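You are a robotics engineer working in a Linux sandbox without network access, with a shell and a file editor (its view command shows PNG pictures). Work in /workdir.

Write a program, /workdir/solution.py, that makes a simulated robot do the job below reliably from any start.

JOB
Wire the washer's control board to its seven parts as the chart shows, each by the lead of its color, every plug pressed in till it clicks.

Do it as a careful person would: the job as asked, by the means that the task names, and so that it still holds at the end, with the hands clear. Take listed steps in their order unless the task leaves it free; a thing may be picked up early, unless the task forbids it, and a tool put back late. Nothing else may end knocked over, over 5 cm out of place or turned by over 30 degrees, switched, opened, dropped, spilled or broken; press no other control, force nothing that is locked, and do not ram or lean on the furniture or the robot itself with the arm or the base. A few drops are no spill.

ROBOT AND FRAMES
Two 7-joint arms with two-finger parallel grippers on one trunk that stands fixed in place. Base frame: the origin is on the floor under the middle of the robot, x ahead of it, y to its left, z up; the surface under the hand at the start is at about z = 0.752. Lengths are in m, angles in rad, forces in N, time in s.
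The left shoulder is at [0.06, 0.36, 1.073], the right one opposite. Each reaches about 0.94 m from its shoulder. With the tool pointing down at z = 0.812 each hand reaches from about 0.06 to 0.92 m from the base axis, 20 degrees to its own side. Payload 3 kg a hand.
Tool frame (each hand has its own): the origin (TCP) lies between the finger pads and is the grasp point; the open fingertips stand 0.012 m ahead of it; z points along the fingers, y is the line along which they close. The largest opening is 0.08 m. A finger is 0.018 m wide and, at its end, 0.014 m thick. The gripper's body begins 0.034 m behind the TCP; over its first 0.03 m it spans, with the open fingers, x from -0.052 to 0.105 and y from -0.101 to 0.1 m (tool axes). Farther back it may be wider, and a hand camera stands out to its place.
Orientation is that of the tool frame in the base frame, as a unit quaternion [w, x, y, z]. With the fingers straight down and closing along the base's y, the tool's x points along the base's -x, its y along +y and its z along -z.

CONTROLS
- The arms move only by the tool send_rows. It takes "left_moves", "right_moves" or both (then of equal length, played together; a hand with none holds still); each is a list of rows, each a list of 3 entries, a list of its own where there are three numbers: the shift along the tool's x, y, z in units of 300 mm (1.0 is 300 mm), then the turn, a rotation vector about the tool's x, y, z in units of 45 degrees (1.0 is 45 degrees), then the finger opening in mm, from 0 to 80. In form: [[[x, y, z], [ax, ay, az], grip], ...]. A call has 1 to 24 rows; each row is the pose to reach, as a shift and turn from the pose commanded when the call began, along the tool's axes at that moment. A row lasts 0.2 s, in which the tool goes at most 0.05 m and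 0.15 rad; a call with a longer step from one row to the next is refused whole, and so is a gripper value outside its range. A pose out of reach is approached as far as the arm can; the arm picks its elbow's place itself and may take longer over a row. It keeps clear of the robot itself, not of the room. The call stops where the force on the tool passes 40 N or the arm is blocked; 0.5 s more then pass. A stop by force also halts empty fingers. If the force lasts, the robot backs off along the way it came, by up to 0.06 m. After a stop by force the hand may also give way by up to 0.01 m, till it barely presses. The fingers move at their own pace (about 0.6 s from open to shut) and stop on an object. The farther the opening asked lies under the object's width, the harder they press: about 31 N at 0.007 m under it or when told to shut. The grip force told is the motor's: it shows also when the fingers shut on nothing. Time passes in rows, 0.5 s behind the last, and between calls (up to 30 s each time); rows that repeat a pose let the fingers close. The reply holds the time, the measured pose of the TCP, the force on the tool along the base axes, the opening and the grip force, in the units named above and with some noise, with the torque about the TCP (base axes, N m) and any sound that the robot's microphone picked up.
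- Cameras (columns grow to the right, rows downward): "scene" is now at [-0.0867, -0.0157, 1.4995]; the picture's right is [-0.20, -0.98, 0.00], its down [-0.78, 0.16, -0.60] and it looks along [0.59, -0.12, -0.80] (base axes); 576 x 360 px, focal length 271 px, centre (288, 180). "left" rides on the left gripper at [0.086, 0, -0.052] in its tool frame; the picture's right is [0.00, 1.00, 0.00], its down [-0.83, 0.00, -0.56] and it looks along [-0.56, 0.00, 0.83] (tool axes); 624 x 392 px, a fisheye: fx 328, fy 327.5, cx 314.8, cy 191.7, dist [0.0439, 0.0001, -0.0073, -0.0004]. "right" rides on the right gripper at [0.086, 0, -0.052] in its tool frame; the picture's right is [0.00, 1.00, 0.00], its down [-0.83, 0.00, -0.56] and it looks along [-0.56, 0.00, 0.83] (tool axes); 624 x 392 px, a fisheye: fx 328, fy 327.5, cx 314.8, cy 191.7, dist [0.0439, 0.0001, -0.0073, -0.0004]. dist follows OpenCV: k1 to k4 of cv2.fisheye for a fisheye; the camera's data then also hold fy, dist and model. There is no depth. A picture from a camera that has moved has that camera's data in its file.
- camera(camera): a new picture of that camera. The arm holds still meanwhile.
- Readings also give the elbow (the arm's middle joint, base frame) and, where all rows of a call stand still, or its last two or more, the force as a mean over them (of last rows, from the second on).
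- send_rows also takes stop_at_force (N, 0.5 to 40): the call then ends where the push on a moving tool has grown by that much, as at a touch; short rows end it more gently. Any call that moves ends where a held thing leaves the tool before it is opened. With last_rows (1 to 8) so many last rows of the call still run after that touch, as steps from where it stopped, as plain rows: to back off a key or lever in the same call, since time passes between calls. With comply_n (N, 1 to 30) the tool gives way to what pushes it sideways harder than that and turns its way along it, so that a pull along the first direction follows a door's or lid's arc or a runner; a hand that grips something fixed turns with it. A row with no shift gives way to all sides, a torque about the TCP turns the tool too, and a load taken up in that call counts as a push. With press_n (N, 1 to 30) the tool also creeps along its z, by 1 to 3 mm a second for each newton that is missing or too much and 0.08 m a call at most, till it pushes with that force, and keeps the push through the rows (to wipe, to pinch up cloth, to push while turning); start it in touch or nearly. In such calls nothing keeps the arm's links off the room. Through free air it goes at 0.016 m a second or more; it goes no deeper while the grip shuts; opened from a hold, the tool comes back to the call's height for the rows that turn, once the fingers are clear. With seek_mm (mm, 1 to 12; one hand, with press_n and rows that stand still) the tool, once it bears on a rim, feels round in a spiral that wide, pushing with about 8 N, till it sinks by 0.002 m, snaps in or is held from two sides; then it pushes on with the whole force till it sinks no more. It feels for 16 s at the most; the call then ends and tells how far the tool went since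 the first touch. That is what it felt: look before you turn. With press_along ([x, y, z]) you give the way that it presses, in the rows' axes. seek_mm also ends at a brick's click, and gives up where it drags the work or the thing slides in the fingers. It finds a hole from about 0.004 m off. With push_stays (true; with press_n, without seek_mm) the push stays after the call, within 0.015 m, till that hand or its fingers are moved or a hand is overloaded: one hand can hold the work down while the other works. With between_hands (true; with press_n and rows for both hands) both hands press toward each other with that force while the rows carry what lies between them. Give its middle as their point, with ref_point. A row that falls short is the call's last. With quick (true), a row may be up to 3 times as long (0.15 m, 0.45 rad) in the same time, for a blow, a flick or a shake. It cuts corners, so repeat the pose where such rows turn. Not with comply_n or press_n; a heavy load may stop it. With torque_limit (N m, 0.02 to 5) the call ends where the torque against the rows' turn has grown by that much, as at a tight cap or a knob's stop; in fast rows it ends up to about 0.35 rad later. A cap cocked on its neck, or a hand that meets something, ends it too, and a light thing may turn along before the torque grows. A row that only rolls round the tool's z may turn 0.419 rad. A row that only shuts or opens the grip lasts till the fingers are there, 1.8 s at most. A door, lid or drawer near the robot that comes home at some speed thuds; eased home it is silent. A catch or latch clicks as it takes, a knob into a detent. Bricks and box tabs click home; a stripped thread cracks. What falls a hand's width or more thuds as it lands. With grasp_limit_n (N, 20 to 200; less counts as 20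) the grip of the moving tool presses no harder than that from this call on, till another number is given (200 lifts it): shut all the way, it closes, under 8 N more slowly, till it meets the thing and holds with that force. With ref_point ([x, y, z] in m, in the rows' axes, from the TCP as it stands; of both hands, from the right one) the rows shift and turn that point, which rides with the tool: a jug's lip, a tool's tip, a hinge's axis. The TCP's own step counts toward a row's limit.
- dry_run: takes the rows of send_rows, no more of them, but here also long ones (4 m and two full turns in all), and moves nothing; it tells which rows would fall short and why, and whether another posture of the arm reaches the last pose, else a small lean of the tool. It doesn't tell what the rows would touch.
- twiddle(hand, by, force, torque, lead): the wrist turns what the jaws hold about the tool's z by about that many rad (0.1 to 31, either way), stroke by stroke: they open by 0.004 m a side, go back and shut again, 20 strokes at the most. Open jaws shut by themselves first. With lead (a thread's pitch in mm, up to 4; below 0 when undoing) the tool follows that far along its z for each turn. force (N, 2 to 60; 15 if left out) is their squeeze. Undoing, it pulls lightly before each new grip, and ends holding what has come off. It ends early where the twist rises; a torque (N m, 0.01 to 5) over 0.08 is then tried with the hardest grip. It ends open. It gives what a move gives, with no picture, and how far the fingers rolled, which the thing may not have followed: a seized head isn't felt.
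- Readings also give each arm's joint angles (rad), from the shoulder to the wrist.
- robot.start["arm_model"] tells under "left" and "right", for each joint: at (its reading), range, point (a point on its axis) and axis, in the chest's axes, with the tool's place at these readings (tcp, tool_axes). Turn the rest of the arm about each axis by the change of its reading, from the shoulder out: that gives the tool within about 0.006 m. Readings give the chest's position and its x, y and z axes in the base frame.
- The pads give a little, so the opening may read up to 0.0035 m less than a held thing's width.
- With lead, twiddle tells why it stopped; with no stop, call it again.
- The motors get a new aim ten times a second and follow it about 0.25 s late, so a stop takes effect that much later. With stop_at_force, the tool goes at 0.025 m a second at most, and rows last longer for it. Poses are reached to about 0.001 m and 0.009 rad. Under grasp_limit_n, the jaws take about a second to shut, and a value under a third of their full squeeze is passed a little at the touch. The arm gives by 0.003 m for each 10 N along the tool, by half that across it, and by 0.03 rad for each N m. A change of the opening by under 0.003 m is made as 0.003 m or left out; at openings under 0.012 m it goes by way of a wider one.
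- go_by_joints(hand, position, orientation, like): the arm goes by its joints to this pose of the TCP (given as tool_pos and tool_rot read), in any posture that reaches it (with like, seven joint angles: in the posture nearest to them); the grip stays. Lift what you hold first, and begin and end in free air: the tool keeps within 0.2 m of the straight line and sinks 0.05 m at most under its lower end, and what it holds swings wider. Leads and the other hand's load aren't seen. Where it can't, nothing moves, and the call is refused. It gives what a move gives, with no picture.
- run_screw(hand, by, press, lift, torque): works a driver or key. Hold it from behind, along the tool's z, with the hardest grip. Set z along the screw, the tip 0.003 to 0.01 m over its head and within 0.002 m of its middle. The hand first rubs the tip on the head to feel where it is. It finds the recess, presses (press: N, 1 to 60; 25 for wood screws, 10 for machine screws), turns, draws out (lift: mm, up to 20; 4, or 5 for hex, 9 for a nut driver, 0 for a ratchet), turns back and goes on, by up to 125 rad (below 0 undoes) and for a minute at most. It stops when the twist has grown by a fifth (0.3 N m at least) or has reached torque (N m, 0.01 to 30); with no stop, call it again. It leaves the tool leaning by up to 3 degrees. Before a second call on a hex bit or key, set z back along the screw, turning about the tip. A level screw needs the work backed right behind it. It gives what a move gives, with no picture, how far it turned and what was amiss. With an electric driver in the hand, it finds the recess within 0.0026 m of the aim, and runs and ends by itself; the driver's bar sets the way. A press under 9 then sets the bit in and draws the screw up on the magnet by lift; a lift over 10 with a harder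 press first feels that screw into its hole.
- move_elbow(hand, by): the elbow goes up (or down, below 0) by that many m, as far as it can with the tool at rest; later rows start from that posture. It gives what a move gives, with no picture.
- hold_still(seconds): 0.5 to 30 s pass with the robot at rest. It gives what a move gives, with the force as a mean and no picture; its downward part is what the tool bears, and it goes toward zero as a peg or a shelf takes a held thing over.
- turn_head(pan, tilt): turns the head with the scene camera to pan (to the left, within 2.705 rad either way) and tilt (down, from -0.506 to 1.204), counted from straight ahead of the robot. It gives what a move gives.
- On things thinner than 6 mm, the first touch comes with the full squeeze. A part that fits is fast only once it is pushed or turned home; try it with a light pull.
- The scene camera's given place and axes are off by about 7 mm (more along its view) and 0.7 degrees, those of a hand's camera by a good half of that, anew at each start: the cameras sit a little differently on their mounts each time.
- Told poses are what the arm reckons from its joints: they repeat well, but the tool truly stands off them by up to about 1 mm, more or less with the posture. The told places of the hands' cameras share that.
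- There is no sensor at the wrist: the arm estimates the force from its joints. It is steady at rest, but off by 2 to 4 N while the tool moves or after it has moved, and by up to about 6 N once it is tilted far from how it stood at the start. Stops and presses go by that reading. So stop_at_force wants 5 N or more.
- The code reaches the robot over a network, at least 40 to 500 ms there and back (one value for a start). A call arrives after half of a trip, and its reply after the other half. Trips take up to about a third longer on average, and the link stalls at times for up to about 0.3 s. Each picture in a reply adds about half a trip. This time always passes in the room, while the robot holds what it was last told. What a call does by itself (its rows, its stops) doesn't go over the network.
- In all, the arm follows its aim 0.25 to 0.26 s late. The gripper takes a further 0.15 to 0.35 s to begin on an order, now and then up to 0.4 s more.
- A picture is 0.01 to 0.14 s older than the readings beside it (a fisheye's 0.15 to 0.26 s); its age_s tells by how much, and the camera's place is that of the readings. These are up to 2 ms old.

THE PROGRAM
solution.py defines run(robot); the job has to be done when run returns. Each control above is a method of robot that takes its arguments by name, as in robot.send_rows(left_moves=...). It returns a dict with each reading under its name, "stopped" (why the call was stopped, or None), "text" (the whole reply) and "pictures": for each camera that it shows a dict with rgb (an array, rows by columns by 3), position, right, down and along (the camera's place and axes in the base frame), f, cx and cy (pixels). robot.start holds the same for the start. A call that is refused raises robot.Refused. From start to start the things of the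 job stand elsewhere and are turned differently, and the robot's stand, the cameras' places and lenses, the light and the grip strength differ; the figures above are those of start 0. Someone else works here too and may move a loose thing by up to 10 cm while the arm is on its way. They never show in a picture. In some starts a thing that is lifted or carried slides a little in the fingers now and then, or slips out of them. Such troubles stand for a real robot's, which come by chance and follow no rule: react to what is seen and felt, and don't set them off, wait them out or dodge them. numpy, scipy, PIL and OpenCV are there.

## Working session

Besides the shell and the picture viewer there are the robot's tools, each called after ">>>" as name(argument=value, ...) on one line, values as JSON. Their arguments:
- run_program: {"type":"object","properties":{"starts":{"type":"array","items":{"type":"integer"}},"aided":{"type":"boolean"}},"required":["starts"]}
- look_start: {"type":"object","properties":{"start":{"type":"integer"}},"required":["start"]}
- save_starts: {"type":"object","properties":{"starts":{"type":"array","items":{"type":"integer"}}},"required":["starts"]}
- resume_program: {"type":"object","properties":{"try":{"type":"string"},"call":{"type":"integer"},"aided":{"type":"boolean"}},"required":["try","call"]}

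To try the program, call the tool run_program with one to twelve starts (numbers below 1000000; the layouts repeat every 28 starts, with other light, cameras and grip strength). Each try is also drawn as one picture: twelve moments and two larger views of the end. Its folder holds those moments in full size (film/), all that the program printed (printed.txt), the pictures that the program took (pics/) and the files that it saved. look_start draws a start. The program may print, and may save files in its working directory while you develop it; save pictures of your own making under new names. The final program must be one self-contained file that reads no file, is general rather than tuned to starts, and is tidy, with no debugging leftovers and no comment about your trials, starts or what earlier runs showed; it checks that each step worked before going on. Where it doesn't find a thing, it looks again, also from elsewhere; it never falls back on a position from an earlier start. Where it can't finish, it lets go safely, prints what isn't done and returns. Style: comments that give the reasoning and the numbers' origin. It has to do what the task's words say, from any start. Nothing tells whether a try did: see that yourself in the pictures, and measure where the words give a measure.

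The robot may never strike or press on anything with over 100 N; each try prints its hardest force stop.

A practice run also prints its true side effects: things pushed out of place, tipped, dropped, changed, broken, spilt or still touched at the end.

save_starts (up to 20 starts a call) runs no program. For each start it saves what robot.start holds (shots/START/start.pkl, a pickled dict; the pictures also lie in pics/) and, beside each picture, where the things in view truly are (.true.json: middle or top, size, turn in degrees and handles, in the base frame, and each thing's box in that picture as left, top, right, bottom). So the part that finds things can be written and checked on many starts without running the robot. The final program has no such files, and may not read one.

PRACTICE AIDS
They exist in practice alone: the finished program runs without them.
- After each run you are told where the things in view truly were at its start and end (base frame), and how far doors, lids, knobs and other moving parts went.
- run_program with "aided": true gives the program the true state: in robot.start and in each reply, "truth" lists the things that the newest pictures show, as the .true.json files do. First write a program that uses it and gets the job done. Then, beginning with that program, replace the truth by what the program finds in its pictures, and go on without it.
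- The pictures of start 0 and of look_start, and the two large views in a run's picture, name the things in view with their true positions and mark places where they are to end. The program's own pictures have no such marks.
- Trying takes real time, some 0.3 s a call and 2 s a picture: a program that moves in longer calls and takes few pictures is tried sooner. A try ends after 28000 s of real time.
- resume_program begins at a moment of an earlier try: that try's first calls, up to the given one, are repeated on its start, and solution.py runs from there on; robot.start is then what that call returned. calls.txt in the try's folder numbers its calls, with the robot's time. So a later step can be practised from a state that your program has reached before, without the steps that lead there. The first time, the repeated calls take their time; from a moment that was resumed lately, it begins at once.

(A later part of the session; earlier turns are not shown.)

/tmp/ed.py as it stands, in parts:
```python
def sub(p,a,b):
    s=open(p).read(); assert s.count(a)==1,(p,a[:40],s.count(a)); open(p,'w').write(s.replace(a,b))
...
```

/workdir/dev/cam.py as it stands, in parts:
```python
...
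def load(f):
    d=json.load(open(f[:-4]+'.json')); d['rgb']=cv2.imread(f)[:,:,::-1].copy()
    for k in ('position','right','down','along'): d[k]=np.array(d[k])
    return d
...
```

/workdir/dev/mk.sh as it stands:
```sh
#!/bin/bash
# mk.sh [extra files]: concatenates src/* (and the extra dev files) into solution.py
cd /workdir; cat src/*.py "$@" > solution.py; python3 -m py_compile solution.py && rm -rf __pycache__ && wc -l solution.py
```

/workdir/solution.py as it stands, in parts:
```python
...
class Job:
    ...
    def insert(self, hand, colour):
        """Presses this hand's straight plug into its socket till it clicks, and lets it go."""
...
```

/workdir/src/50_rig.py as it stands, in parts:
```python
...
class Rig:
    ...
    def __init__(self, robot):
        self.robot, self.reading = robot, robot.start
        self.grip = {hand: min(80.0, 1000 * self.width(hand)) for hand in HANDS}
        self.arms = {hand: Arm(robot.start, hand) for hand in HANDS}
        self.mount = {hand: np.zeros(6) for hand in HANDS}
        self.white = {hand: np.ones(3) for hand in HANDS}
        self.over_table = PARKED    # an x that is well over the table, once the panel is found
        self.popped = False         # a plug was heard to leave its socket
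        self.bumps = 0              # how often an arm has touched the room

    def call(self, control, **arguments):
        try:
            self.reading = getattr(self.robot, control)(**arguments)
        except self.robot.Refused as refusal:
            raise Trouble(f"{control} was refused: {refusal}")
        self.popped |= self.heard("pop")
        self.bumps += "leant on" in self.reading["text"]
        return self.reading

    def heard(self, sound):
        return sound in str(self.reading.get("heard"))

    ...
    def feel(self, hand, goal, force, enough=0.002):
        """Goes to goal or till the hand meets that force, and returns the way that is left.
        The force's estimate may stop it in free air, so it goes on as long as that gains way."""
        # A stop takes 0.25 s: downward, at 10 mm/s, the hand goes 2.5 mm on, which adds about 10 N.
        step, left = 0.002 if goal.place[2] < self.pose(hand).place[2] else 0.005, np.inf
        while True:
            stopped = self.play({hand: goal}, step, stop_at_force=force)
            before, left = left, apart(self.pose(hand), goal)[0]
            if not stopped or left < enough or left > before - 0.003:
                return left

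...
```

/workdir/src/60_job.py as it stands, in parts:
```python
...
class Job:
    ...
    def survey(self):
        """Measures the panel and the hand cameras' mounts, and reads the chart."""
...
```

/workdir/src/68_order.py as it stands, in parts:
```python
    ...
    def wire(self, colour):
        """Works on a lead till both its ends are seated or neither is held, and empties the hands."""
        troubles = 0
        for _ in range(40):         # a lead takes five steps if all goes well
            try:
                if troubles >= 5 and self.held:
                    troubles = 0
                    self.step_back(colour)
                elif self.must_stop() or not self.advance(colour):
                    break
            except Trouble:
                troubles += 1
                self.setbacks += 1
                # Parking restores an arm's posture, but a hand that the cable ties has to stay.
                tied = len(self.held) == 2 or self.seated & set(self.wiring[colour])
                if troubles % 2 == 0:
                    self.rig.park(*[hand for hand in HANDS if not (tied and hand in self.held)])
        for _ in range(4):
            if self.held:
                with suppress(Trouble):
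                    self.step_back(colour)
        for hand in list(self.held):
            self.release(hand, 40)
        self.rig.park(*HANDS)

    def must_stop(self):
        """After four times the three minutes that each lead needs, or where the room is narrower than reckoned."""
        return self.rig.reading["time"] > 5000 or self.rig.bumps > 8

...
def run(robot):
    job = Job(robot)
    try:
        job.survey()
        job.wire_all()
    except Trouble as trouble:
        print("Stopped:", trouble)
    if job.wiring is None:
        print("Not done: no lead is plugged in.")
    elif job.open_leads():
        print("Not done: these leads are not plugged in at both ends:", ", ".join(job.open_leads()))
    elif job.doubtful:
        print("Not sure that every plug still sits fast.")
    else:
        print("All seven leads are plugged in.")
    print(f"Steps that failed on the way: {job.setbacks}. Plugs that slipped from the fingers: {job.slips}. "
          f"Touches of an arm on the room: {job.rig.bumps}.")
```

```bash
cd /workdir && sed -n '318,329p;360,385p' runs/038_start24/log.txt | cut -c1-250; echo; sed -n '440,492p;554,600p' runs/038_start14/log.txt | cut -c1-170; echo; sed -n '223,226p;243,243p;312,340p' runs/038_start12/log.txt | cut -c1-420
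```

```text
1213.7 #704 take right purple [ 0.59   -0.5037  3.4179]
1217.7 #707    fit take ['right53'] 0.84 start [ 0.59   -0.5037  3.4179] -> [ 0.5881 -0.503   3.4181]
1223.2 #710    send_rows ['r'] stopped: stopped in row 10 (right hand): TOUCH heard: None [ 2. -2. -0.] [ 0. -1. -1.] []
1223.2 #710    play right miss [ 0.6  0.1 10.2] [0.004 0.002 0.002]
1224.8 #711    send_rows ['r'] stopped: stopped in row 4 (right hand): TOUCH heard: None [ 2. -2. -0.] [-0. -1.  1.] []
1224.8 #711    play right miss [0.5 0.5 8.3] [0.004 0.002 0.002]
1224.8 #711 draw_aside right
1230.0 #714    send_rows ['r'] stopped: stopped in row 12 (right hand): TOUCH heard: None [ 2. -3.  0.] [ 0.  0. -0.] []
1230.0 #714    play right miss [1.1 0.3 8.7] [0.004 0.    0.   ]
1231.4 #715    send_rows ['r'] stopped: stopped in row 4 (right hand): TOUCH heard: None [ 2. -3.  0.] [0. 1. 1.] []
1231.4 #715    play right miss [ 0.2 -0.   8.7] [0.004 0.    0.   ]
1232.5 #716    shut right 15.3
chest position: [-0.0002, 0.0001, 1.0728]
chest axes: [[1.0, 0.0, 0.0], [0.0, 1.0, 0.0], [0.0, 0.0, 1.0]]
head pan, tilt: [-0.175
1238.2 #721    send_rows ['r'] stopped: stopped in row 3 (right hand): the arm was blocked heard: None [ 2. -3.  0.] [ 0. -1. -1.] ['the right forearm leant on something, up to 10 N', 'stops so far: 5']
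1238.2 #721    play right miss [-3.2  4.4  0.8] [0. 0. 0.] [0.3, -0.9, -0.9] [-0.152, 1.129, -0.059, 1.068, -0.14, 1.73, -0.529] stopped in row 3 (right hand): the arm was blocked; the comm
1239.9 #722  TROUBLE in take : something lies in the fingers' way
1239.9 #722  TROUBLE in pick : something lies in the fingers' way
1253.7 #732 lying ('right', 0.08, -0.33) [(1.67, 'black', [0.621, -0.45, 1.958]), (2.68, 'red', [0.547, -0.44, 3.369]), (2.9, 'red', [0.586, -0.468, 4.458]), (3.39, 'purple', [0.629, -0.516, 3.52]), (7.14, 'purple', [0.554, -0.464, 3.572])]
1253.7 #732 plan ('black', array([ 0.6212, -0.4503,  1.9583]), array([0.006 , 0.0166, 0.7854])) dry runs 0
1253.7 #732 pick right black [ 0.6212 -0.4503  1.9583] [0.006  0.0166 0.7854]
1253.7 #732 take right black [ 0.6212 -0.4503  1.9583]
1258.6 #735    fit take ['right58'] 0.66 start [ 0.6212 -0.4503  1.9583] -> [ 0.622  -0.4513  1.9536]
1264.9 #738    send_rows ['r'] stopped: stopped in row 13 (right hand): TOUCH heard: None [ 0. -2.  0.] [-1.  2.  0.] ['stops so far: 5']
1264.9 #738    play right miss [ 0.5 -0.9  2.2] [-0.003 -0.003 -0.002]
1267.5 #740    shut right 15.3
1273.4 #743    send_rows ['r'] stopped: None heard: thud [ 1. -2. -1.] [-1. -0. -2.] ['stops so far: 5']
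1277.5 #745 GOT black 1
1285.2 #748    send_rows ['r'] stopped: None heard: thud [ 2. -2.  0.] [1. 0. 1.] ['stops so far: 5']
1285.2 #748 SCATTERED
1298.1 #758 lying ('right', 0.08, -0.33) [(1.84, 'purple', [0.692, -0.638, 3.69]), (1.9, 'red', [0.585, -0.471, 4.633]), (2.26, 'black', [0.455, -0.411, 2.857]), (2.62, 'red', [0.551, -0.444, 3.212]), (5.42, 'purple', [0.562, -0.482, 2.947])]
1298.1 #758 plan ('purple', array([ 0.6917, -0.6382,  3.6899]), array([0.0043, 0.0183, 0.7854])) dry runs 0
1298.1 #758 pick right purple [ 0.6917 -0.6382  3.6899] [0.0043 0.0183 0.7854]
1298.1 #758 take right purple [ 0.6917 -0.6382  3.6899]
1302.5 #761    fit take ['right63'] 0.93 start [ 0.6917 -0.6382  3.6899] -> [ 0.6888 -0.6382  3.6835]
1308.7 #764    send_rows ['r'] stopped: stopped in row 12 (right hand): TOUCH heard: None [ 1. -1. -0.] [ 1. -1.  2.] ['stops so far: 5']
1308.7 #764    play right miss [-0.3  0.   2.2] [ 0.001 -0.004 -0.   ]

1941.4 #1057    swing left off 0.5 dq 0.0 None
1943.2 #1058 straighten right orange [ 0.48 -0.27  1.26]
1951.2 #1063    fit straighten ['left96', 'right84'] 0.63 start [0.0108 0.0122 0.9076] -> [0.0092 0.011  0.8367]
1956.2 #1066    shut left 7.4
1962.6 #1069    shut right 15.2
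1963.7 #1070    shut right 15.2
1971.2 #1074 catch left orange
1982.0 #1078    swing left off 0.4 dq 0.01 None
1983.1 #1079    swing left off 0.5 dq 0.06 None
1984.3 #1080    swing left off 0.4 dq 0.04 None
1985.5 #1081    swing left off 0.3 dq 0.05 None
1989.8 #1085    fit loose ['left97', 'left98'] 0.58 [ 0.5098 -0.2598  1.0157  0.6948  0.6425  0.7186]
1989.8 #1085  TROUBLE in catch : the hanging plug cannot be reached
1989.8 #1085 catch left orange
2002.0 #1091    fit loose ['left99', 'left100'] 0.73 [ 0.5027 -0.2917  1.0154  1.102   1.3332  0.4578]
2002.0 #1091  TROUBLE in catch : the hanging plug cannot be reached
2010.7 #1093 catch left orange
2020.7 #1099    fit loose ['left101', 'left102'] 0.79 [ 0.4693 -0.2986  1.0144  0.1059 -0.0853 -0.9041]
2026.9 #1102    fit catch ['left101', 'left102', 'left103'] 0.8 start [ 0.4693 -0.2986  1.0144  0.1059 -0.0853 -0.9041] -> [ 0.4693 -0.2989  1.0145  0.0561 -0.1089 -0.886
2032.0 #1105    shut left 16.1
2032.0 #1105 insert right orange
2048.3 #1111    send_rows ['r'] stopped: stopped in row 12 (right hand): TOUCH heard: None [-2. -0.  0.] [ 3. -0.  3.] []
2048.3 #1111    play right miss [ 0.3  0.6 14.9] [ 0.002 -0.002 -0.002]
2049.8 #1112    send_rows ['r'] stopped: stopped in row 4 (right hand): TOUCH heard: None [-2. -0.  0.] [ 2. -1.  3.] []
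2049.8 #1112    play right miss [ 0.8  0.7 12.6] [-0.     0.002 -0.002]
2053.1 #1113    send_rows ['r'] stopped: stopped in row 8 (right hand): SANK heard: snap [-2. -1. -0.] [ 2. -1.  4.] ['the right tool went since the first touch: [0.0003,
2057.8 #1116 straighten left orange [ 0.48   -0.254   1.0182]
2066.7 #1121    fit straighten ['left104', 'right85'] 0.59 start [0.0108 0.0122 0.9076] -> [0.0087 0.0111 0.8784]
2071.6 #1124    shut right 7.4
2078.0 #1127    shut left 15.2
2079.1 #1128    shut left 15.2
2086.6 #1132 insert left orange
2105.3 #1141    send_rows ['l'] stopped: stopped in row 12 (left hand): TOUCH heard: None [-2. -1. -0.] [ 1. -0.  1.] []
2105.3 #1141    play left miss [-0.9 -0.8 15.7] [ 0.002 -0.002 -0.002]
2106.5 #1142    send_rows ['l'] stopped: stopped in row 3 (left hand): TOUCH heard: None [-3. -2. -1.] [ 1. -1.  1.] []
2106.5 #1142    play left miss [-0.8 -0.7 15.7] [ 0.004 -0.002 -0.002]
2113.9 #1143    send_rows ['l'] stopped: stopped in row 8 (left hand): SANK heard: None [-2. -1.  1.] [ 1. -0.  1.] ['the left tool went since the first touch: [0.0026, 0
2116.2 #1144    send_rows ['l'] stopped: None heard: None [-1. -1. 30.] [ 1. -0.  1.] []
2118.6 #1145    send_rows ['l'] stopped: None heard: None [-1. -2.  2.] [ 1. -0.  1.] []
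2120.3 #1146  TROUBLE in insert : the plug did not click
2120.3 #1146 step_back orange
2138.0 #1152 unplug right orange
2138.0 #1152 grip_seated right 12
2143.7 #1154    send_rows ['l'] stopped: None heard: thud [-3. -2.  1.] [-0. -1.  0.] []
2161.2 #1161    shut right 16.1
2163.5 #1162    send_rows ['r'] stopped: None heard: pop [-4. -0. -1.] [ 1. -2. -0.] []
2168.1 #1163    send_rows ['r'] stopped: None heard: None [-3.  1. -1.] [ -2.   5. -11.] []
2168.1 #1163 straighten right orange [ 0.48 -0.27  1.26]
2169.3 #1164    swing left off 0.5 dq 0.01 None
2170.6 #1165    swing left off 0.6 dq 0.04 None
2171.8 #1166    swing left off 0.4 dq 0.01 None
2173.0 #1167    swing left off 0.4 dq 0.0 None
2177.9 #1168    send_rows ['r', 'l'] stopped: stopped in row 17 (right hand): the force on the tool passed its limit at 41 N (the readings are from after the stop) heard:
2222.7 #1198  TROUBLE in straighten : stopped in row 4 (right hand): the force on the tool passed its limit at 40 N (the readings are from after the stop); the commanded 
2224.8 #1199    send_rows ['l'] stopped: None heard: thud [-3. -0. -0.] [ 2. -2.  3.] ['stops so far: 13, the hardest at 59 N']
2227.3 #1200 straighten right orange [ 0.48 -0.27  1.26]
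2233.2 #1204    fit straighten ['left106', 'right86'] 0.47 start [0.    0.016 0.   ] -> [0.005  0.0203 0.3582]
2238.2 #1207    shut left 11.5
2243.4 #1210    shut right 16.1
2244.5 #1211    shut right 16.1
2249.8 #1215 catch left orange
2261.8 #1219    swing left off 0.2 dq 0.04 None
2263.0 #1220    swing left off 0.3 dq 0.04 None
2264.1 #1221    swing left off 0.5 dq 0.06 None
2265.3 #1222    swing left off 0.3 dq 0.04 None
2266.4 #1223    swing left off 0.4 dq 0.05 None
2270.8 #1227    fit loose ['left107', 'left108'] 0.91 [ 0.472  -0.2386  0.9639  1.3234 -0.1207 -0.0018]
2276.2 #1230    fit catch ['left107', 'left108', 'left109'] 0.91 start [ 0.472  -0.2386  0.9639  1.3234 -0.1207 -0.0018] -> [ 0.4718 -0.2382  0.9642  1.3365 -0.1587 -0.00
2281.3 #1233    shut left 16.1
2281.3 #1233 insert right orange
2293.1 #1240    send_rows ['r'] stopped: stopped in row 13 (right hand): TOUCH heard: None [-2. -1. -3.] [ 1. -2.  1.] ['stops so far: 13, the hardest at 59 N']
2293.1 #1240    play right miss [ 0.6 -0.   4. ] [-0.002 -0.     0.002]
2294.6 #1241    send_rows ['r'] stopped: stopped in row 4 (right hand): TOUCH heard: None [-2. -1. -2.] [ 2. -2.  1.] ['stops so far: 13, the hardest at 59 N']
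2294.6 #1241    play right miss [ 0.6 -0.2  4. ] [ 0.004  0.    -0.004]
2300.4 #1245    send_rows ['r'] stopped: stopped in row 4 (right hand): TOUCH heard: None [-2. -1. -3.] [-0. -0.  3.] ['stops so far: 13, the hardest at 59 N']
2300.4 #1245    play right miss [ 0.9  0.4 13.9] [0.    0.    0.002]
2305.2 #1246    send_rows ['r'] stopped: stopped in row 8 (right hand): SANK heard: snap [-4. -1. -1.] [-2. -3.  5.] ['the right tool went since the first touch: [0.0025,
2310.0 #1249 straighten left orange [ 0.48   -0.254   1.0182]
2318.4 #1254    fit straighten ['left110', 'right88'] 0.59 start [0.0108 0.0122 0.9076] -> [0.0094 0.0114 0.8853]
2323.2 #1257    shut right 10.9
2328.6 #1260    shut left 16.1
2329.8 #1261    shut left 16.1
2335.0 #1265 insert left orange
2344.0 #1269    swing left off 0.1 dq 0.01 None
2345.2 #1270    swing left off 0.4 dq 0.02 None
2346.4 #1271    swing left off 0.4 dq 0.05 None
2358.2 #1278    send_rows ['l'] stopped: stopped in row 13 (left hand): TOUCH heard: None [-2. -1.  0.] [ 0. -2.  1.] ['stops so far: 13, the hardest at 59 N']
2358.2 #1278    play left miss [ 0.3 -0.6  3.6] [0.004 0.002 0.004]
2359.6 #1279    send_rows ['l'] stopped: stopped in row 3 (left hand): TOUCH heard: None [-2. -1. -1.] [ 0. -2.  1.] ['stops so far: 13, the hardest at 59 N']
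2359.6 #1279    play left miss [ 0.2 -0.5  3.6] [0.004 0.002 0.004]
2366.2 #1283    send_rows ['l'] stopped: stopped in row 8 (left hand): TOUCH heard: None [-1. -1. -1.] [ 1. -2.  2.] ['stops so far: 13, the hardest at 59 N']
2366.2 #1283    play left miss [0.  0.1 5.7] [-0.     0.002  0.004]
2372.5 #1284    send_rows ['l'] stopped: stopped in row 8 (left hand): SANK heard: snap [-1. -0. -0.] [ 0. -2.  1.] ['the left tool went since the first touch: [-0.0009, 
2386.9 #1293    swing left off 0.1 dq 0.02 None
2388.2 #1294    swing left off 0.2 dq 0.05 None
2389.4 #1295    swing left off 0.5 dq 0.05 None
2390.5 #1296    swing left off 0.4 dq 0.02 None
2391.7 #1297    swing left off 0.4 dq 0.01 None
2393.0 #1298    swing left off 0.2 dq 0.01 None
2395.6 #1300 lying ('left', 0.0, 0.2) []

1197.6 #606 GOT black 1
1206.2 #609    send_rows ['r'] stopped: None heard: thud [-1.  0.  1.] [ 2. -2. -0.] []
1206.2 #609 SCATTERED
1219.9 #619 lying ('right', 0.08, -0.33) [(1.0, 'red', [0.585, -0.407, 1.826]), (1.63, 'purple', [0.645, -0.441, 2.554]), (2.4, 'purple', [0.701, -0.435, 1.393]), (3.5, 'red', [0.681, -0.439, 1.462]), (4.09, 'black', [0.687, -0.398, 3.292])]
1299.6 #662 lying ('right', 0.08, -0.33) [(0.4, 'purple', [0.697, -0.44, 0.937]), (1.19, 'red', [0.544, -0.384, 3.415]), (1.34, 'purple', [0.645, -0.443, 2.192]), (3.82, 'red', [0.64, -0.399, 4.238]), (4.19, 'black', [0.686, -0.395, 3.14])]
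1619.7 #816    fit straighten ['left68', 'right59'] 0.65 start [0.0108 0.0122 0.9076] -> [0.0092 0.0124 0.8708]
1625.2 #819    shut right 7.2
1632.0 #822    shut left 15.4
1633.2 #823    shut left 15.4
1641.1 #827 insert left red
1666.1 #836    send_rows ['l'] stopped: stopped in row 16 (left hand): TOUCH heard: None [-0.  0.  1.] [-0. -1.  0.] []
1666.1 #836    play left miss [ 0.5 -0.3 11.4] [0.    0.    0.001]
1669.4 #837    send_rows ['l'] stopped: stopped in row 8 (left hand): SANK heard: snap [-1.  1.  2.] [ 1. -1.  2.] ['the left tool went since the first touch: [0.0004, 0.0, -0.0089]']
1688.5 #848 lying ('right', 0.08, -0.33) []
1688.5 #848 plan None dry runs 0
1691.6 #849 inspect
1710.4 #859 wire black
1712.9 #861 fetch right black True
1717.2 #864    swing right off 0.9 dq 0.04 None
1718.5 #865    swing right off 0.4 dq 0.0 None
1719.9 #866    swing right off 0.7 dq 0.02 None
1721.2 #867    swing right off 0.5 dq 0.04 None
1732.4 #873    cable 230 4753 None
1744.0 #879    cable 0 0 None
1749.5 #881 fetch left black True
1764.3 #889    cable 536 8229 None
1776.1 #895    cable 0 0 None
1784.5 #899 lying ('left', 0.0, 0.2) []
1784.5 #899 plan None dry runs 0
1790.2 #902 lying ('right', 0.0, -0.2) []
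1790.2 #902 plan None dry runs 0
1793.1 #903 inspect
1812.4 #913 wire black
1814.9 #915 fetch left black True
```

```bash
cd /workdir && ls runs/038_start12 runs/038_start12/film; cat dev/tq.py dev/tp.py
```

```text
runs/038_start12:
calls.pkl
calls.txt
film
film.png
fits.pkl
log.txt
pics
pics.pkl
printed.txt
solution.py
survey.pkl

runs/038_start12/film:
00_0s.png
01_43s.png
02_126s.png
03_206s.png
04_330s.png
05_637s.png
06_787s.png
07_1078s.png
08_1327s.png
09_1639s.png
10_2243s.png
11_2281s.png
# tq.py cols scale RUN t[l|r] ... (RUN may change in the list)
import sys; sys.path.insert(0,'/workdir/dev')
from tp import *
cols,sc=int(sys.argv[1]),float(sys.argv[2]); ims=[]
for a in sys.argv[3:]:
    if 'start' in a: run=a; I=index(run); continue
    h={'l':'left','r':'right','s':'scene'}.get(a[-1],''); t=float(a.rstrip('lrs'))
    n,tt,f=min([x for x in I if h in x[2].split('/')[-1]],key=lambda x:abs(x[1]-t-.5))
    im=cv2.imread(f); im=im if 'scene' in f else im[::-1,::-1].copy()
    im=cv2.resize(im,(int(624*sc),int(392*sc)),interpolation=cv2.INTER_AREA); cv2.putText(im,f'{run.split("start")[1]} #{n} {tt:.0f}s {f.split("_")[-1][0]}',(3,14),0,.5,(255,0,255),1); ims.append(im)
while len(ims)%cols: ims.append(np.zeros_like(ims[0]))
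cv2.imwrite('/workdir/v/a.png',np.vstack([np.hstack(ims[i:i+cols]) for i in range(0,len(ims),cols)]))
# tp.py RUN t0 t1 [cols scale]: the pictures taken in that span of robot time
import sys,glob,cv2,json,numpy as np
def index(run):
    fs=sorted([f for f in glob.glob(f'/workdir/runs/{run}/pics/*.png') if not f.split('/')[-1].startswith('000')],key=lambda f:int(f.split('/')[-1].split('_')[0]))
    cs=[l.split() for l in open(f'/workdir/runs/{run}/calls.txt')]; cs=[(int(c[0]),float(c[1])) for c in cs if c[3]=='camera']
    assert len(fs)==len(cs),(len(fs),len(cs)); return [(n,t,f) for (n,t),f in zip(cs,fs)]
if __name__=='__main__':
    run,t0,t1=sys.argv[1],float(sys.argv[2]),float(sys.argv[3]); cols=int(sys.argv[4]) if len(sys.argv)>4 else 0; sc=float(sys.argv[5]) if len(sys.argv)>5 else .7
    ims=[]
    for n,t,f in index(run):
        if t0<=t<=t1:
            j=json.load(open(f[:-3]+'json')); print(n,t,f.split('/')[-1][:-4],np.round(j['position'],2),end=' | ')
            im=cv2.resize(cv2.imread(f)[::-1,::-1].copy(),None,fx=sc,fy=sc,interpolation=cv2.INTER_AREA); cv2.putText(im,f'#{n} {t:.0f}s {f.split("_")[-1][0]}',(3,14),0,.5,(255,0,255),1); ims.append(im)
    if cols:
        while len(ims)%cols: ims.append(np.zeros_like(ims[0]))
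        cv2.imwrite('/workdir/v/a.png',np.vstack([np.hstack(ims[i:i+cols]) for i in range(0,len(ims),cols)]))
```

```bash
cd /workdir && python3 dev/tq.py 3 0.9 038_start12 1215r 1295r 1688r 1720r 1738r 1742r && python3 -c "
import pickle;print(pickle.load(open('runs/038_start12/survey.pkl','rb'))); print(pickle.load(open('runs/038_start24/survey.pkl','rb')))"; sed -n '244,262p' runs/038_start12/log.txt | cut -c1-200; grep -n "lying (" runs/038_start12/log.txt | tail -16 | cut -c1-300
```

```text
{'panel': array([ 5.54804611e-01, -1.00315468e-01,  7.39677609e-01, -5.22439959e-04]), 'chart': array([ 0.89445977, -0.02063969,  0.74      , -0.26225534]), 'wiring': {'red': (2, 8), 'orange': (3, 12), 'yellow': (1, 7), 'green': (6, 11), 'blue': (4, 10), 'purple': (0, 9), 'black': (5, 13)}, 'mount': {'left': array([ 0.00068129, -0.00013838, -0.00012537,  0.00087961,  0.00898555,
       -0.00068303]), 'right': array([ 1.58699505e-03,  3.25692098e-03, -6.94593257e-04,  6.63474356e-05,
       -9.12499621e-04, -3.53043359e-03])}, 'white': {'left': array([1.0329151, 1.0169286, 0.9501563], dtype=float32), 'right': array([1.0349257, 1.0101622, 0.9549121], dtype=float32)}}
{'panel': array([ 0.40465507, -0.14997471,  0.73989743,  0.00105782]), 'chart': array([ 0.71800986, -0.18758181,  0.74      , -0.11368639]), 'wiring': {'red': (2, 8), 'orange': (3, 12), 'yellow': (1, 7), 'green': (6, 11), 'blue': (4, 10), 'purple': (0, 9), 'black': (5, 13)}, 'mount': {'left': array([-0.0045105 ,  0.00481187,  0.00693063,  0.00072053,  0.00397024,
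       -0.00700944]), 'right': array([ 0.00376476,  0.00071125,  0.00121584, -0.00072588,  0.00268996,
        0.00121136])}, 'white': {'left': array([1.0514764 , 1.010979  , 0.93754464], dtype=float32), 'right': array([1.0703677, 1.0093378, 0.9202945], dtype=float32)}}
1299.6 #662 plan ('purple', array([ 0.6975, -0.4403,  0.9373]), array([0.006 , 0.0166, 0.7854])) dry runs 0
1299.6 #662 pick right purple [ 0.6975 -0.4403  0.9373] [0.006  0.0166 0.7854]
1299.6 #662 take right purple [ 0.6975 -0.4403  0.9373]
1306.5 #665    fit take ['right53'] 0.9 start [ 0.6975 -0.4403  0.9373] -> [ 0.6971 -0.4408  0.9428]
1315.2 #669    shut right 15.4
1326.8 #674 GOT purple 2
1326.8 #674 wire purple
1326.8 #674 straighten right purple [ 0.58 -0.27  1.26]
1332.9 #678    fit straighten ['left59', 'right54'] 0.5 start [0.006  0.0166 0.7854] -> [0.0066 0.0191 0.8077]
1338.5 #681    shut left 7.2
1345.8 #684    shut right 15.9
1347.0 #685    shut right 15.9
1354.9 #689 catch left purple
1369.5 #695    swing left off 0.6 dq 0.09 None
1371.1 #696    swing left off 0.6 dq 0.02 None
1372.3 #697    swing left off 0.6 dq 0.05 None
1373.6 #698    swing left off 0.5 dq 0.03 None
1375.8 #700    fit loose ['left60', 'left61'] 0.91 [ 0.6029 -0.2187  1.0158 -0.1063 -0.1958 -0.5048]
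1382.3 #703    fit catch ['left60', 'left61', 'left62'] 0.84 start [ 0.6029 -0.2187  1.0158 -0.1063 -0.1958 -0.5048] -> [ 0.6027 -0.2186  1.0158 -0.0854 -0.1895 -0.4944]
217:1171.2 #594 lying ('right', 0.08, -0.33) [(0.48, 'black', [0.716, -0.394, 1.018]), (1.0, 'red', [0.585, -0.403, 2.12]), (1.0, 'red', [0.624, -0.385, 2.067]), (1.5, 'black', [0.679, -0.373, 0.964]), (1.67, 'purple', [0.655, -0.446, 0.767]), (3.07, 'purple', [0.679, -0.418, 1.912])]
226:1219.9 #619 lying ('right', 0.08, -0.33) [(1.0, 'red', [0.585, -0.407, 1.826]), (1.63, 'purple', [0.645, -0.441, 2.554]), (2.4, 'purple', [0.701, -0.435, 1.393]), (3.5, 'red', [0.681, -0.439, 1.462]), (4.09, 'black', [0.687, -0.398, 3.292])]
235:1267.6 #644 lying ('right', 0.08, -0.33) [(0.1, 'red', [0.542, -0.381, 3.338]), (0.4, 'purple', [0.697, -0.44, 0.931]), (0.81, 'purple', [0.644, -0.443, 2.182]), (1.96, 'red', [0.638, -0.399, 4.231]), (1.99, 'black', [0.683, -0.395, 3.158])]
243:1299.6 #662 lying ('right', 0.08, -0.33) [(0.4, 'purple', [0.697, -0.44, 0.937]), (1.19, 'red', [0.544, -0.384, 3.415]), (1.34, 'purple', [0.645, -0.443, 2.192]), (3.82, 'red', [0.64, -0.399, 4.238]), (4.19, 'black', [0.686, -0.395, 3.14])]
284:1500.5 #757 lying ('right', 0.08, -0.33) [(0.42, 'red', [0.544, -0.384, 3.402]), (1.46, 'red', [0.633, -0.399, 4.23])]
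320:1688.5 #848 lying ('right', 0.08, -0.33) []
334:1784.5 #899 lying ('left', 0.0, 0.2) []
336:1790.2 #902 lying ('right', 0.0, -0.2) []
347:1883.1 #950 lying ('left', 0.15, 0.45) []
349:1889.0 #953 lying ('right', 0.15, -0.45) []
360:1983.5 #1001 lying ('left', 0.08, 0.33) []
362:1989.0 #1004 lying ('right', 0.08, -0.33) []
373:2083.4 #1052 lying ('left', 0.0, 0.2) []
375:2089.8 #1055 lying ('right', 0.0, -0.2) []
386:2184.2 #1103 lying ('left', 0.15, 0.45) []
388:2189.6 #1106 lying ('right', 0.15, -0.45) []
```

View /workdir/v/a.png

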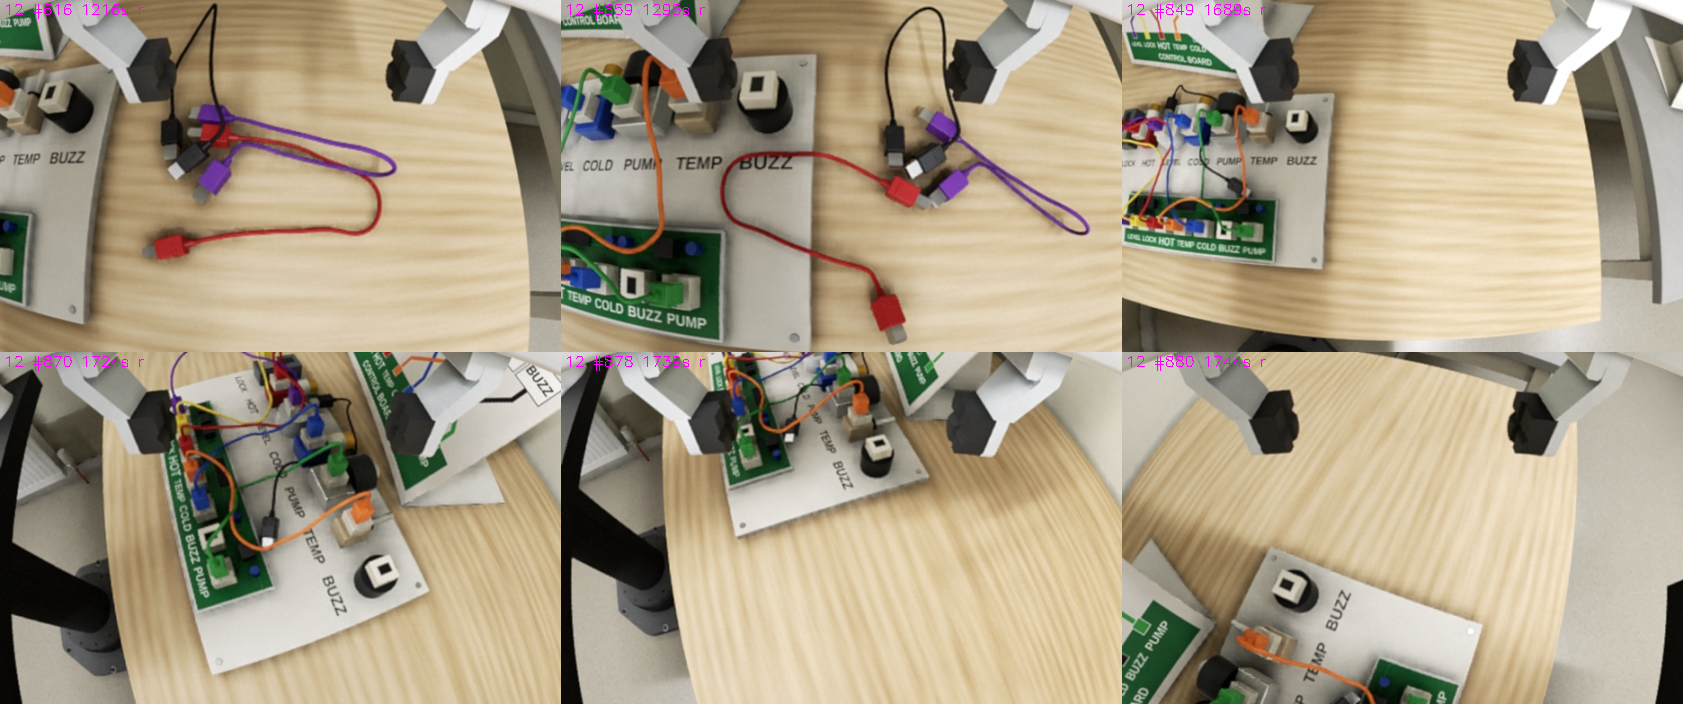

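```bash
cd /workdir && cp -r src keep/src038 && cat > /tmp/e.py <<'EOF'
import sys; sys.path.insert(0,'/workdir/dev')
from ed import *
p='src/50_rig.py'
sub(p,'''        self.popped = False         # a plug was heard to leave its socket
        self.bumps = 0              # how often an arm has touched the room
''','''        self.popped = False         # a plug was heard to leave its socket, or a hard pull may have loosened one
        self.bumps = 0              # how often an arm has touched the room or was stopped by force
''')
sub(p,'''        self.popped |= self.heard("pop")
        self.bumps += "leant on" in self.reading["text"]
        return self.reading
''','''        self.popped |= self.heard("pop") or self.overloaded()
        self.bumps += "leant on" in self.reading["text"] or self.overloaded()
        return self.reading

    def overloaded(self):
        return "passed its limit" in str(self.reading["stopped"])
''')
sub(p,'''            if not stopped or left < enough or left > before - 0.003:''','''            if not stopped or "blocked" in stopped or left < enough or left > before - 0.003:''')
p='src/68_order.py'
sub(p,'''                tied = len(self.held) == 2 or self.seated & set(self.wiring[colour])''','''                tied = len(self.held) == 2 or self.seated & set(self.wiring[colour]) or self.rig.overloaded()''')
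sub(p,'''        """After four times the three minutes that each lead needs, or where the room is narrower than reckoned."""
        return self.rig.reading["time"] > 5000 or self.rig.bumps > 8''','''        """After four times the three minutes that each lead needs, or where the arms keep being held back."""
        return self.rig.reading["time"] > 5000 or self.rig.bumps > 10''')
sub(p,'''f"Touches of an arm on the room: {job.rig.bumps}.")''','''f"Bumps and snags: {job.rig.bumps}.")''')
EOF
python3 /tmp/e.py && dev/mk.sh && awk 'length>120' solution.py; grep -n "popped" solution.py; cat src/20_picture.py src/30_colour.py src/35_chart.py
```

```text
1559 solution.py
679:        self.popped = False         # a plug was heard to leave its socket, or a hard pull may have loosened one
687:        self.popped |= self.heard("pop") or self.overloaded()
1369:        popped, grasp = rig.popped, rig.pose(hand)
1371:        rig.popped = popped         # this one was meant
1384:        if rig.popped:
1385:            self.doubtful, rig.popped = set(self.seated), False


# ---------------------------------------------------------------------------- pictures

class Picture:
    """A picture with its camera. mount corrects the told place (shift and turn, camera axes);
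    white is the colour that this camera gives to grey things."""

    def __init__(self, data, mount=np.zeros(6), white=np.ones(3)):
        self.data = data
        self.rgb = np.ascontiguousarray(data["rgb"] / white, np.float32)
        self.size = np.array(self.rgb.shape[1::-1])
        u, _, vt = np.linalg.svd(np.stack([data["right"], data["down"], data["along"]], 1))
        self.told = np.array(data["position"]), u @ vt
        self.focal = np.array([data["f"], data.get("fy", data["f"])])
        self.centre = np.array([data["cx"], data["cy"]])
        self.dist = data.get("dist")
        self.set_mount(mount)

    def set_mount(self, mount):
        place, axes = self.told
        self.place, self.axes = place + axes @ mount[:3], axes @ turn(mount[3:])

    def _stretch(self, angle):
        k, a2 = self.dist, angle * angle
        return 1 + a2 * (k[0] + a2 * (k[1] + a2 * (k[2] + a2 * k[3])))

    def project(self, points):
        q = (points - self.place) @ self.axes
        if self.dist is None:
            return self.centre + self.focal * q[..., :2] / np.maximum(q[..., 2:], 1e-3)
        r = np.hypot(q[..., :1], q[..., 1:2]) + 1e-9
        angle = np.minimum(np.arctan2(r, q[..., 2:]), 1.5)
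        return self.centre + self.focal * q[..., :2] * (angle * self._stretch(angle) / r)

    def ray(self, pixels):
        xy = (np.asarray(pixels, float) - self.centre) / self.focal
        r = np.linalg.norm(xy, axis=-1, keepdims=True) + 1e-9
        if self.dist is None:
            angle = np.arctan(r)
        else:
            angle = r
            for _ in range(6):
                angle = r / self._stretch(angle)
        return np.concatenate([xy * np.sin(angle) / r, np.cos(angle)], -1) @ self.axes.T

    def at_height(self, pixels, z):
        d = self.ray(pixels)
        return self.place + d * (z - self.place[2]) / d[..., 2:]

    def shows(self, points, margin=2):
        uv = self.project(points)
        return np.all((uv > margin) & (uv < self.size - 1 - margin), -1)

    def hide_pads(self, tool, opening):
        """Paints the fingers' black pads grey, since they would pass for a black plug."""
        for side in (1, -1):
            pad = [[x, side * (opening / 2 + y), z]         # a finger's end, with 2 mm to spare
                   for x in (-0.011, 0.011) for y in (-0.002, 0.017) for z in (-0.014, 0.014)]
            cv2.fillConvexPoly(self.rgb, cv2.convexHull(np.int32(self.project(tool.point(pad)))), (128, 128, 128))

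    def at(self, points, image=None):
        """What the picture (or an image derived from it) shows at these points in space."""
        return sample(self.rgb if image is None else image, self.project(points))


def sample(image, pixels):
    flat = pixels.reshape(-1, 2).astype(np.float32)
    count = len(flat)
    # cv2.remap takes only maps with sides under 32767, so the list is folded into rows.
    flat = np.concatenate([flat, np.zeros((-count % 512, 2), np.float32)]).reshape(-1, 512, 2)
    values = cv2.remap(image, flat, None, cv2.INTER_LINEAR, borderMode=cv2.BORDER_REPLICATE)
    return values.reshape((-1,) + image.shape[2:])[:count].reshape(pixels.shape[:-1] + image.shape[2:])


def level_grid(xs, ys, z):
    gx, gy = np.meshgrid(xs, ys, indexing="ij")
    return np.stack([gx, gy, np.full_like(gx, z)], -1)


# ---------------------------------------------------------------------------- the panel

class Panel:
    """A frame on the table: the panel's, or the chart's."""

    def __init__(self, x, y, z, yaw):
        self.values = np.array([x, y, z, yaw])
        self.origin, self.axes, self.yaw = self.values[:3], turn(yaw * Z), np.degrees(yaw)
        self.sockets = self.world(SOCKETS)
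        # The cameras tell a height to 3 mm; within that, the standard height is the better value.
        self.table = np.clip(TABLE_Z, z - 0.003, z + 0.003)

    def world(self, local):
        return self.origin + np.asarray(local, float) @ self.axes.T

    def local(self, points):
        return (points - self.origin) @ self.axes

    def lying(self, values):
        """The poses of plugs flat on the table, by rows of the body's middle (x, y) and the nose's heading."""
        axes = turn(values[:, 2:3] * Z) @ np.stack([Z, -Y, X], 1)
        return Pose(np.insert(values[:, :2], 2, self.table + BODY / 2, 1) + axes[..., 2] * BODY_LENGTH / 2, axes)


def find_panel(picture):
    """The panel's rough place, from the pattern of 14 dark holes in white blocks, and how many
    holes' worth of that pattern were seen there."""
    step = 0.002
    xs, ys = np.arange(0.15, 1.0, step), np.arange(-0.6, 0.6, step)
    holes = []
    for z in SOCKETS[[0, 7], 2]:
        light = np.log(picture.at(level_grid(xs, ys, TABLE_Z + z)).min(-1) + 20)
        smooth = cv2.blur(light, (3, 3))
        rim = np.min([np.roll(smooth, s, (0, 1)) for s in ((0, 4), (0, -4), (4, 0), (-5, 0))], 0)
        holes.append(cv2.dilate(ramp(rim - cv2.blur(light, (3, 4)), 0, 0.5), np.ones((3, 3))))
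    best, panel = -1.0, None
    for yaw in rad(np.arange(-40, 41)):
        shifts = np.round(SOCKETS @ turn(yaw * Z).T / step).astype(int)
        score = sum(np.roll(holes[k // 7], -s[:2], (0, 1)) for k, s in enumerate(shifts))
        score = cv2.blur(score, (2, 2))
        i, j = np.unravel_index(score.argmax(), score.shape)
        if score[i, j] > best:
            best, panel = score[i, j], Panel(xs[i], ys[j], TABLE_Z, yaw)
    return panel, best


def hole_pixel(picture, guess):
    """The pixel of the middle of the hole that lies within 8 mm of guess, or None."""
    span = np.arange(-24, 25) * 0.0004
    patch = level_grid(span, span, 0.0)
    for _ in range(5):
        if not picture.shows(guess + patch[::48, ::48]).all():
            return None
        grey = picture.at(guess + patch).mean(-1)
        dark, light = np.percentile(grey, [5, 75])
        if light < 1.6 * dark + 10:
            return None
        weight = ramp(grey, (dark + 5 * light) / 6 * 0.8 + dark * 0.2, (5 * dark + light) / 6)
        guess = guess + np.average(patch.reshape(-1, 3), 0, weight.ravel())
    # The hole measures 9 by 12.5 mm; anything dark at the patch's rim is something in the way.
    clear = max(weight[[0, -1]].max(), weight[:, [0, -1]].max()) < 0.4
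    return picture.project(guess) if clear and 80 < weight.sum() * 0.16 < 150 else None


def calibrate(views, panel):
    """Fits the panel's place and both cameras' mounts to the holes in all views at once.
    Returns None if too few holes were seen, or if they miss their places by over a pixel."""
    seen = []
    for hand in HANDS:
        for picture in views[hand]:
            # The mount's error may put the holes 1 cm off, so each view is first matched alone.
            span = np.arange(-10, 11) * 0.002
            shifts = level_grid(span, span, 0.0).reshape(-1, 1, 3)
            light = np.log(cv2.GaussianBlur(picture.rgb.min(-1), (0, 0), 1.5) + 20)
            places = panel.sockets + shifts
            rim = np.min([picture.at(places + d, light) for d in (X * 0.009, X * -0.009, Y * 0.008, Y * -0.008)], 0)
            shift = shifts[np.clip(rim - picture.at(places, light), 0, 1).sum(1).argmax(), 0]
            pixels = {k: hole_pixel(picture, s + shift) for k, s in enumerate(panel.sockets)}
            found = [k for k in pixels if pixels[k] is not None]
            if len(found) >= 5:
                seen.append((hand, picture, found, np.array([pixels[k] for k in found])))
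    if min(sum(s[0] == hand for s in seen) for hand in HANDS) < 3:
        return None

    def misses(x):
        sockets, rows = Panel(*x[:4]).sockets, []
        for hand, picture, found, pixels in seen:
            picture.set_mount(x[4:10] if hand == "left" else x[10:])
            rows.append((picture.project(sockets[found]) - pixels).ravel())
        return np.concatenate(rows)

    fit = least_squares(misses, np.r_[panel.values, np.zeros(12)], x_scale=0.001, loss="soft_l1", f_scale=0.5)
    if np.median(abs(fit.fun)) > 1:
        return None
    return Panel(*fit.x[:4]), {"left": fit.x[4:10], "right": fit.x[10:]}


def white_of(picture, panel):
    """This camera's colour for the grey plate, read on the bare strip between the rows."""
    strip = panel.world(level_grid(np.linspace(0.06, 0.085, 6), np.linspace(-0.15, 0.15, 30), 0.01))
    colour = np.median(picture.at(strip).reshape(-1, 3), 0)
    return colour / colour.mean()


# ---------------------------------------------------------------------------- colours

# Per colour: the hues (degrees) where it begins, is sure, is still sure and ends, and the
# saturations where it begins and is sure. The bounds lie halfway to the neighbours; the wooden
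# top has a hue of 37 and a saturation up to 0.45. "board" is the green of the control board.
HUES = {"red": (-26, -14, 7, 14, 0.35, 0.6), "orange": (10, 16, 27, 33, 0.45, 0.65),
        "yellow": (42, 49, 62, 72, 0.3, 0.52), "green": (75, 110, 133, 146, 0.22, 0.48),
        "blue": (195, 210, 235, 247, 0.2, 0.5), "purple": (246, 258, 285, 320, 0.2, 0.48),
        "board": (110, 130, 150, 170, 0.25, 0.45)}
COLOURS = ("red", "orange", "yellow", "green", "blue", "purple", "black")


def likeness(picture, colour, vivid=1.0):
    """An image that is 1 where the picture has this colour and 0 where it has not. With a vivid
    over 1, paler shades count too."""
    hue, saturation, value = np.moveaxis(cv2.cvtColor(picture.rgb, cv2.COLOR_RGB2HSV), -1, 0)
    light = value / np.percentile(value, 80)        # the exposure changes from picture to picture
    if colour == "black":
        return ramp(light / vivid, 0.5, 0.22) * ramp(saturation * light / vivid, 0.16, 0.09)
    begin, sure, last, end, pale, full = HUES[colour]
    hue = (hue - begin) % 360 + begin
    return (ramp(hue, begin, sure) * ramp(hue, end, last) * ramp(saturation * vivid, pale, full)
            * ramp(light, 0.06, 0.14))


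def cable_likeness(picture, colour):
    """The lens blurs a thin cable into its ground, which pales black the most."""
    return likeness(picture, colour, vivid=1.7 if colour == "black" else 1.2)


# ---------------------------------------------------------------------------- the chart

def read_chart(picture, panel):
    """Returns {colour: (board socket, part socket)} and the chart's frame, or None.

    The chart is a map of the panel: its green band is the board and its boxes are the parts,
    both in the panel's order. The band measures 0.382 by 0.066 m and its upper edge lies
    0.075 m over the table; the sheet leans back by 30 degrees and its lines are 0.13 m tall."""
    def on_sheet(places, left, up):
        """Points of the sheet, for each place (x, y, yaw) of the band's upper edge."""
        local = np.stack([up * np.sin(rad(30)), left, 0.075 + up * np.cos(rad(30))], -1)
        return local @ turn(places[:, 2:] * Z).transpose(0, 2, 1) + np.insert(places[:, None, :2], 2, panel.table, -1)

    left, up = (g.ravel() for g in np.meshgrid(np.arange(-0.225, 0.226, 0.01), np.arange(-0.085, 0.026, 0.01)))
    sign = np.where((abs(left) < 0.191) & (up < 0) & (up > -0.066), 1.0, -1.0)
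    green = cv2.blur(likeness(picture, "board"), (7, 7))
    place = search(lambda places, _: picture.at(on_sheet(places, left, up), green) @ sign,
                   [*panel.world([0.33, 0, 0])[:2], 0], [0.05, 0.07, 0.25], 25)

    maps = [likeness(picture, colour, vivid=1.4) for colour in COLOURS]     # print is paler than plastic
    rows = []
    # The lines cross in the middle, so each is read at its two ends: at the band and at the boxes.
    for pitch, heights in ((0.05, (0.008, 0.012, 0.016)), (0.056, (0.11, 0.115, 0.12, 0.125))):
        middles = pitch * (3 - np.arange(7))
        slot, up, across = np.meshgrid(middles, heights, np.linspace(-0.018, 0.018, 37), indexing="ij")
        windows = on_sheet(place[None], (slot + across).ravel(), up.ravel()).reshape(slot.shape + (3,))
        score = np.array([picture.at(windows, m).max(2).mean(1) for m in maps])
        _, slots = linear_sum_assignment(-score)
        # Six clear lines settle the seventh, which a bright picture may bleach.
        if np.sort(score[np.arange(7), slots])[1] < 0.4:
            return None
        rows.append(slots)
    wiring = {colour: (int(rows[0][k]), 7 + int(rows[1][k])) for k, colour in enumerate(COLOURS)}
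    return wiring, Panel(*place[:2], panel.table, place[2])
```

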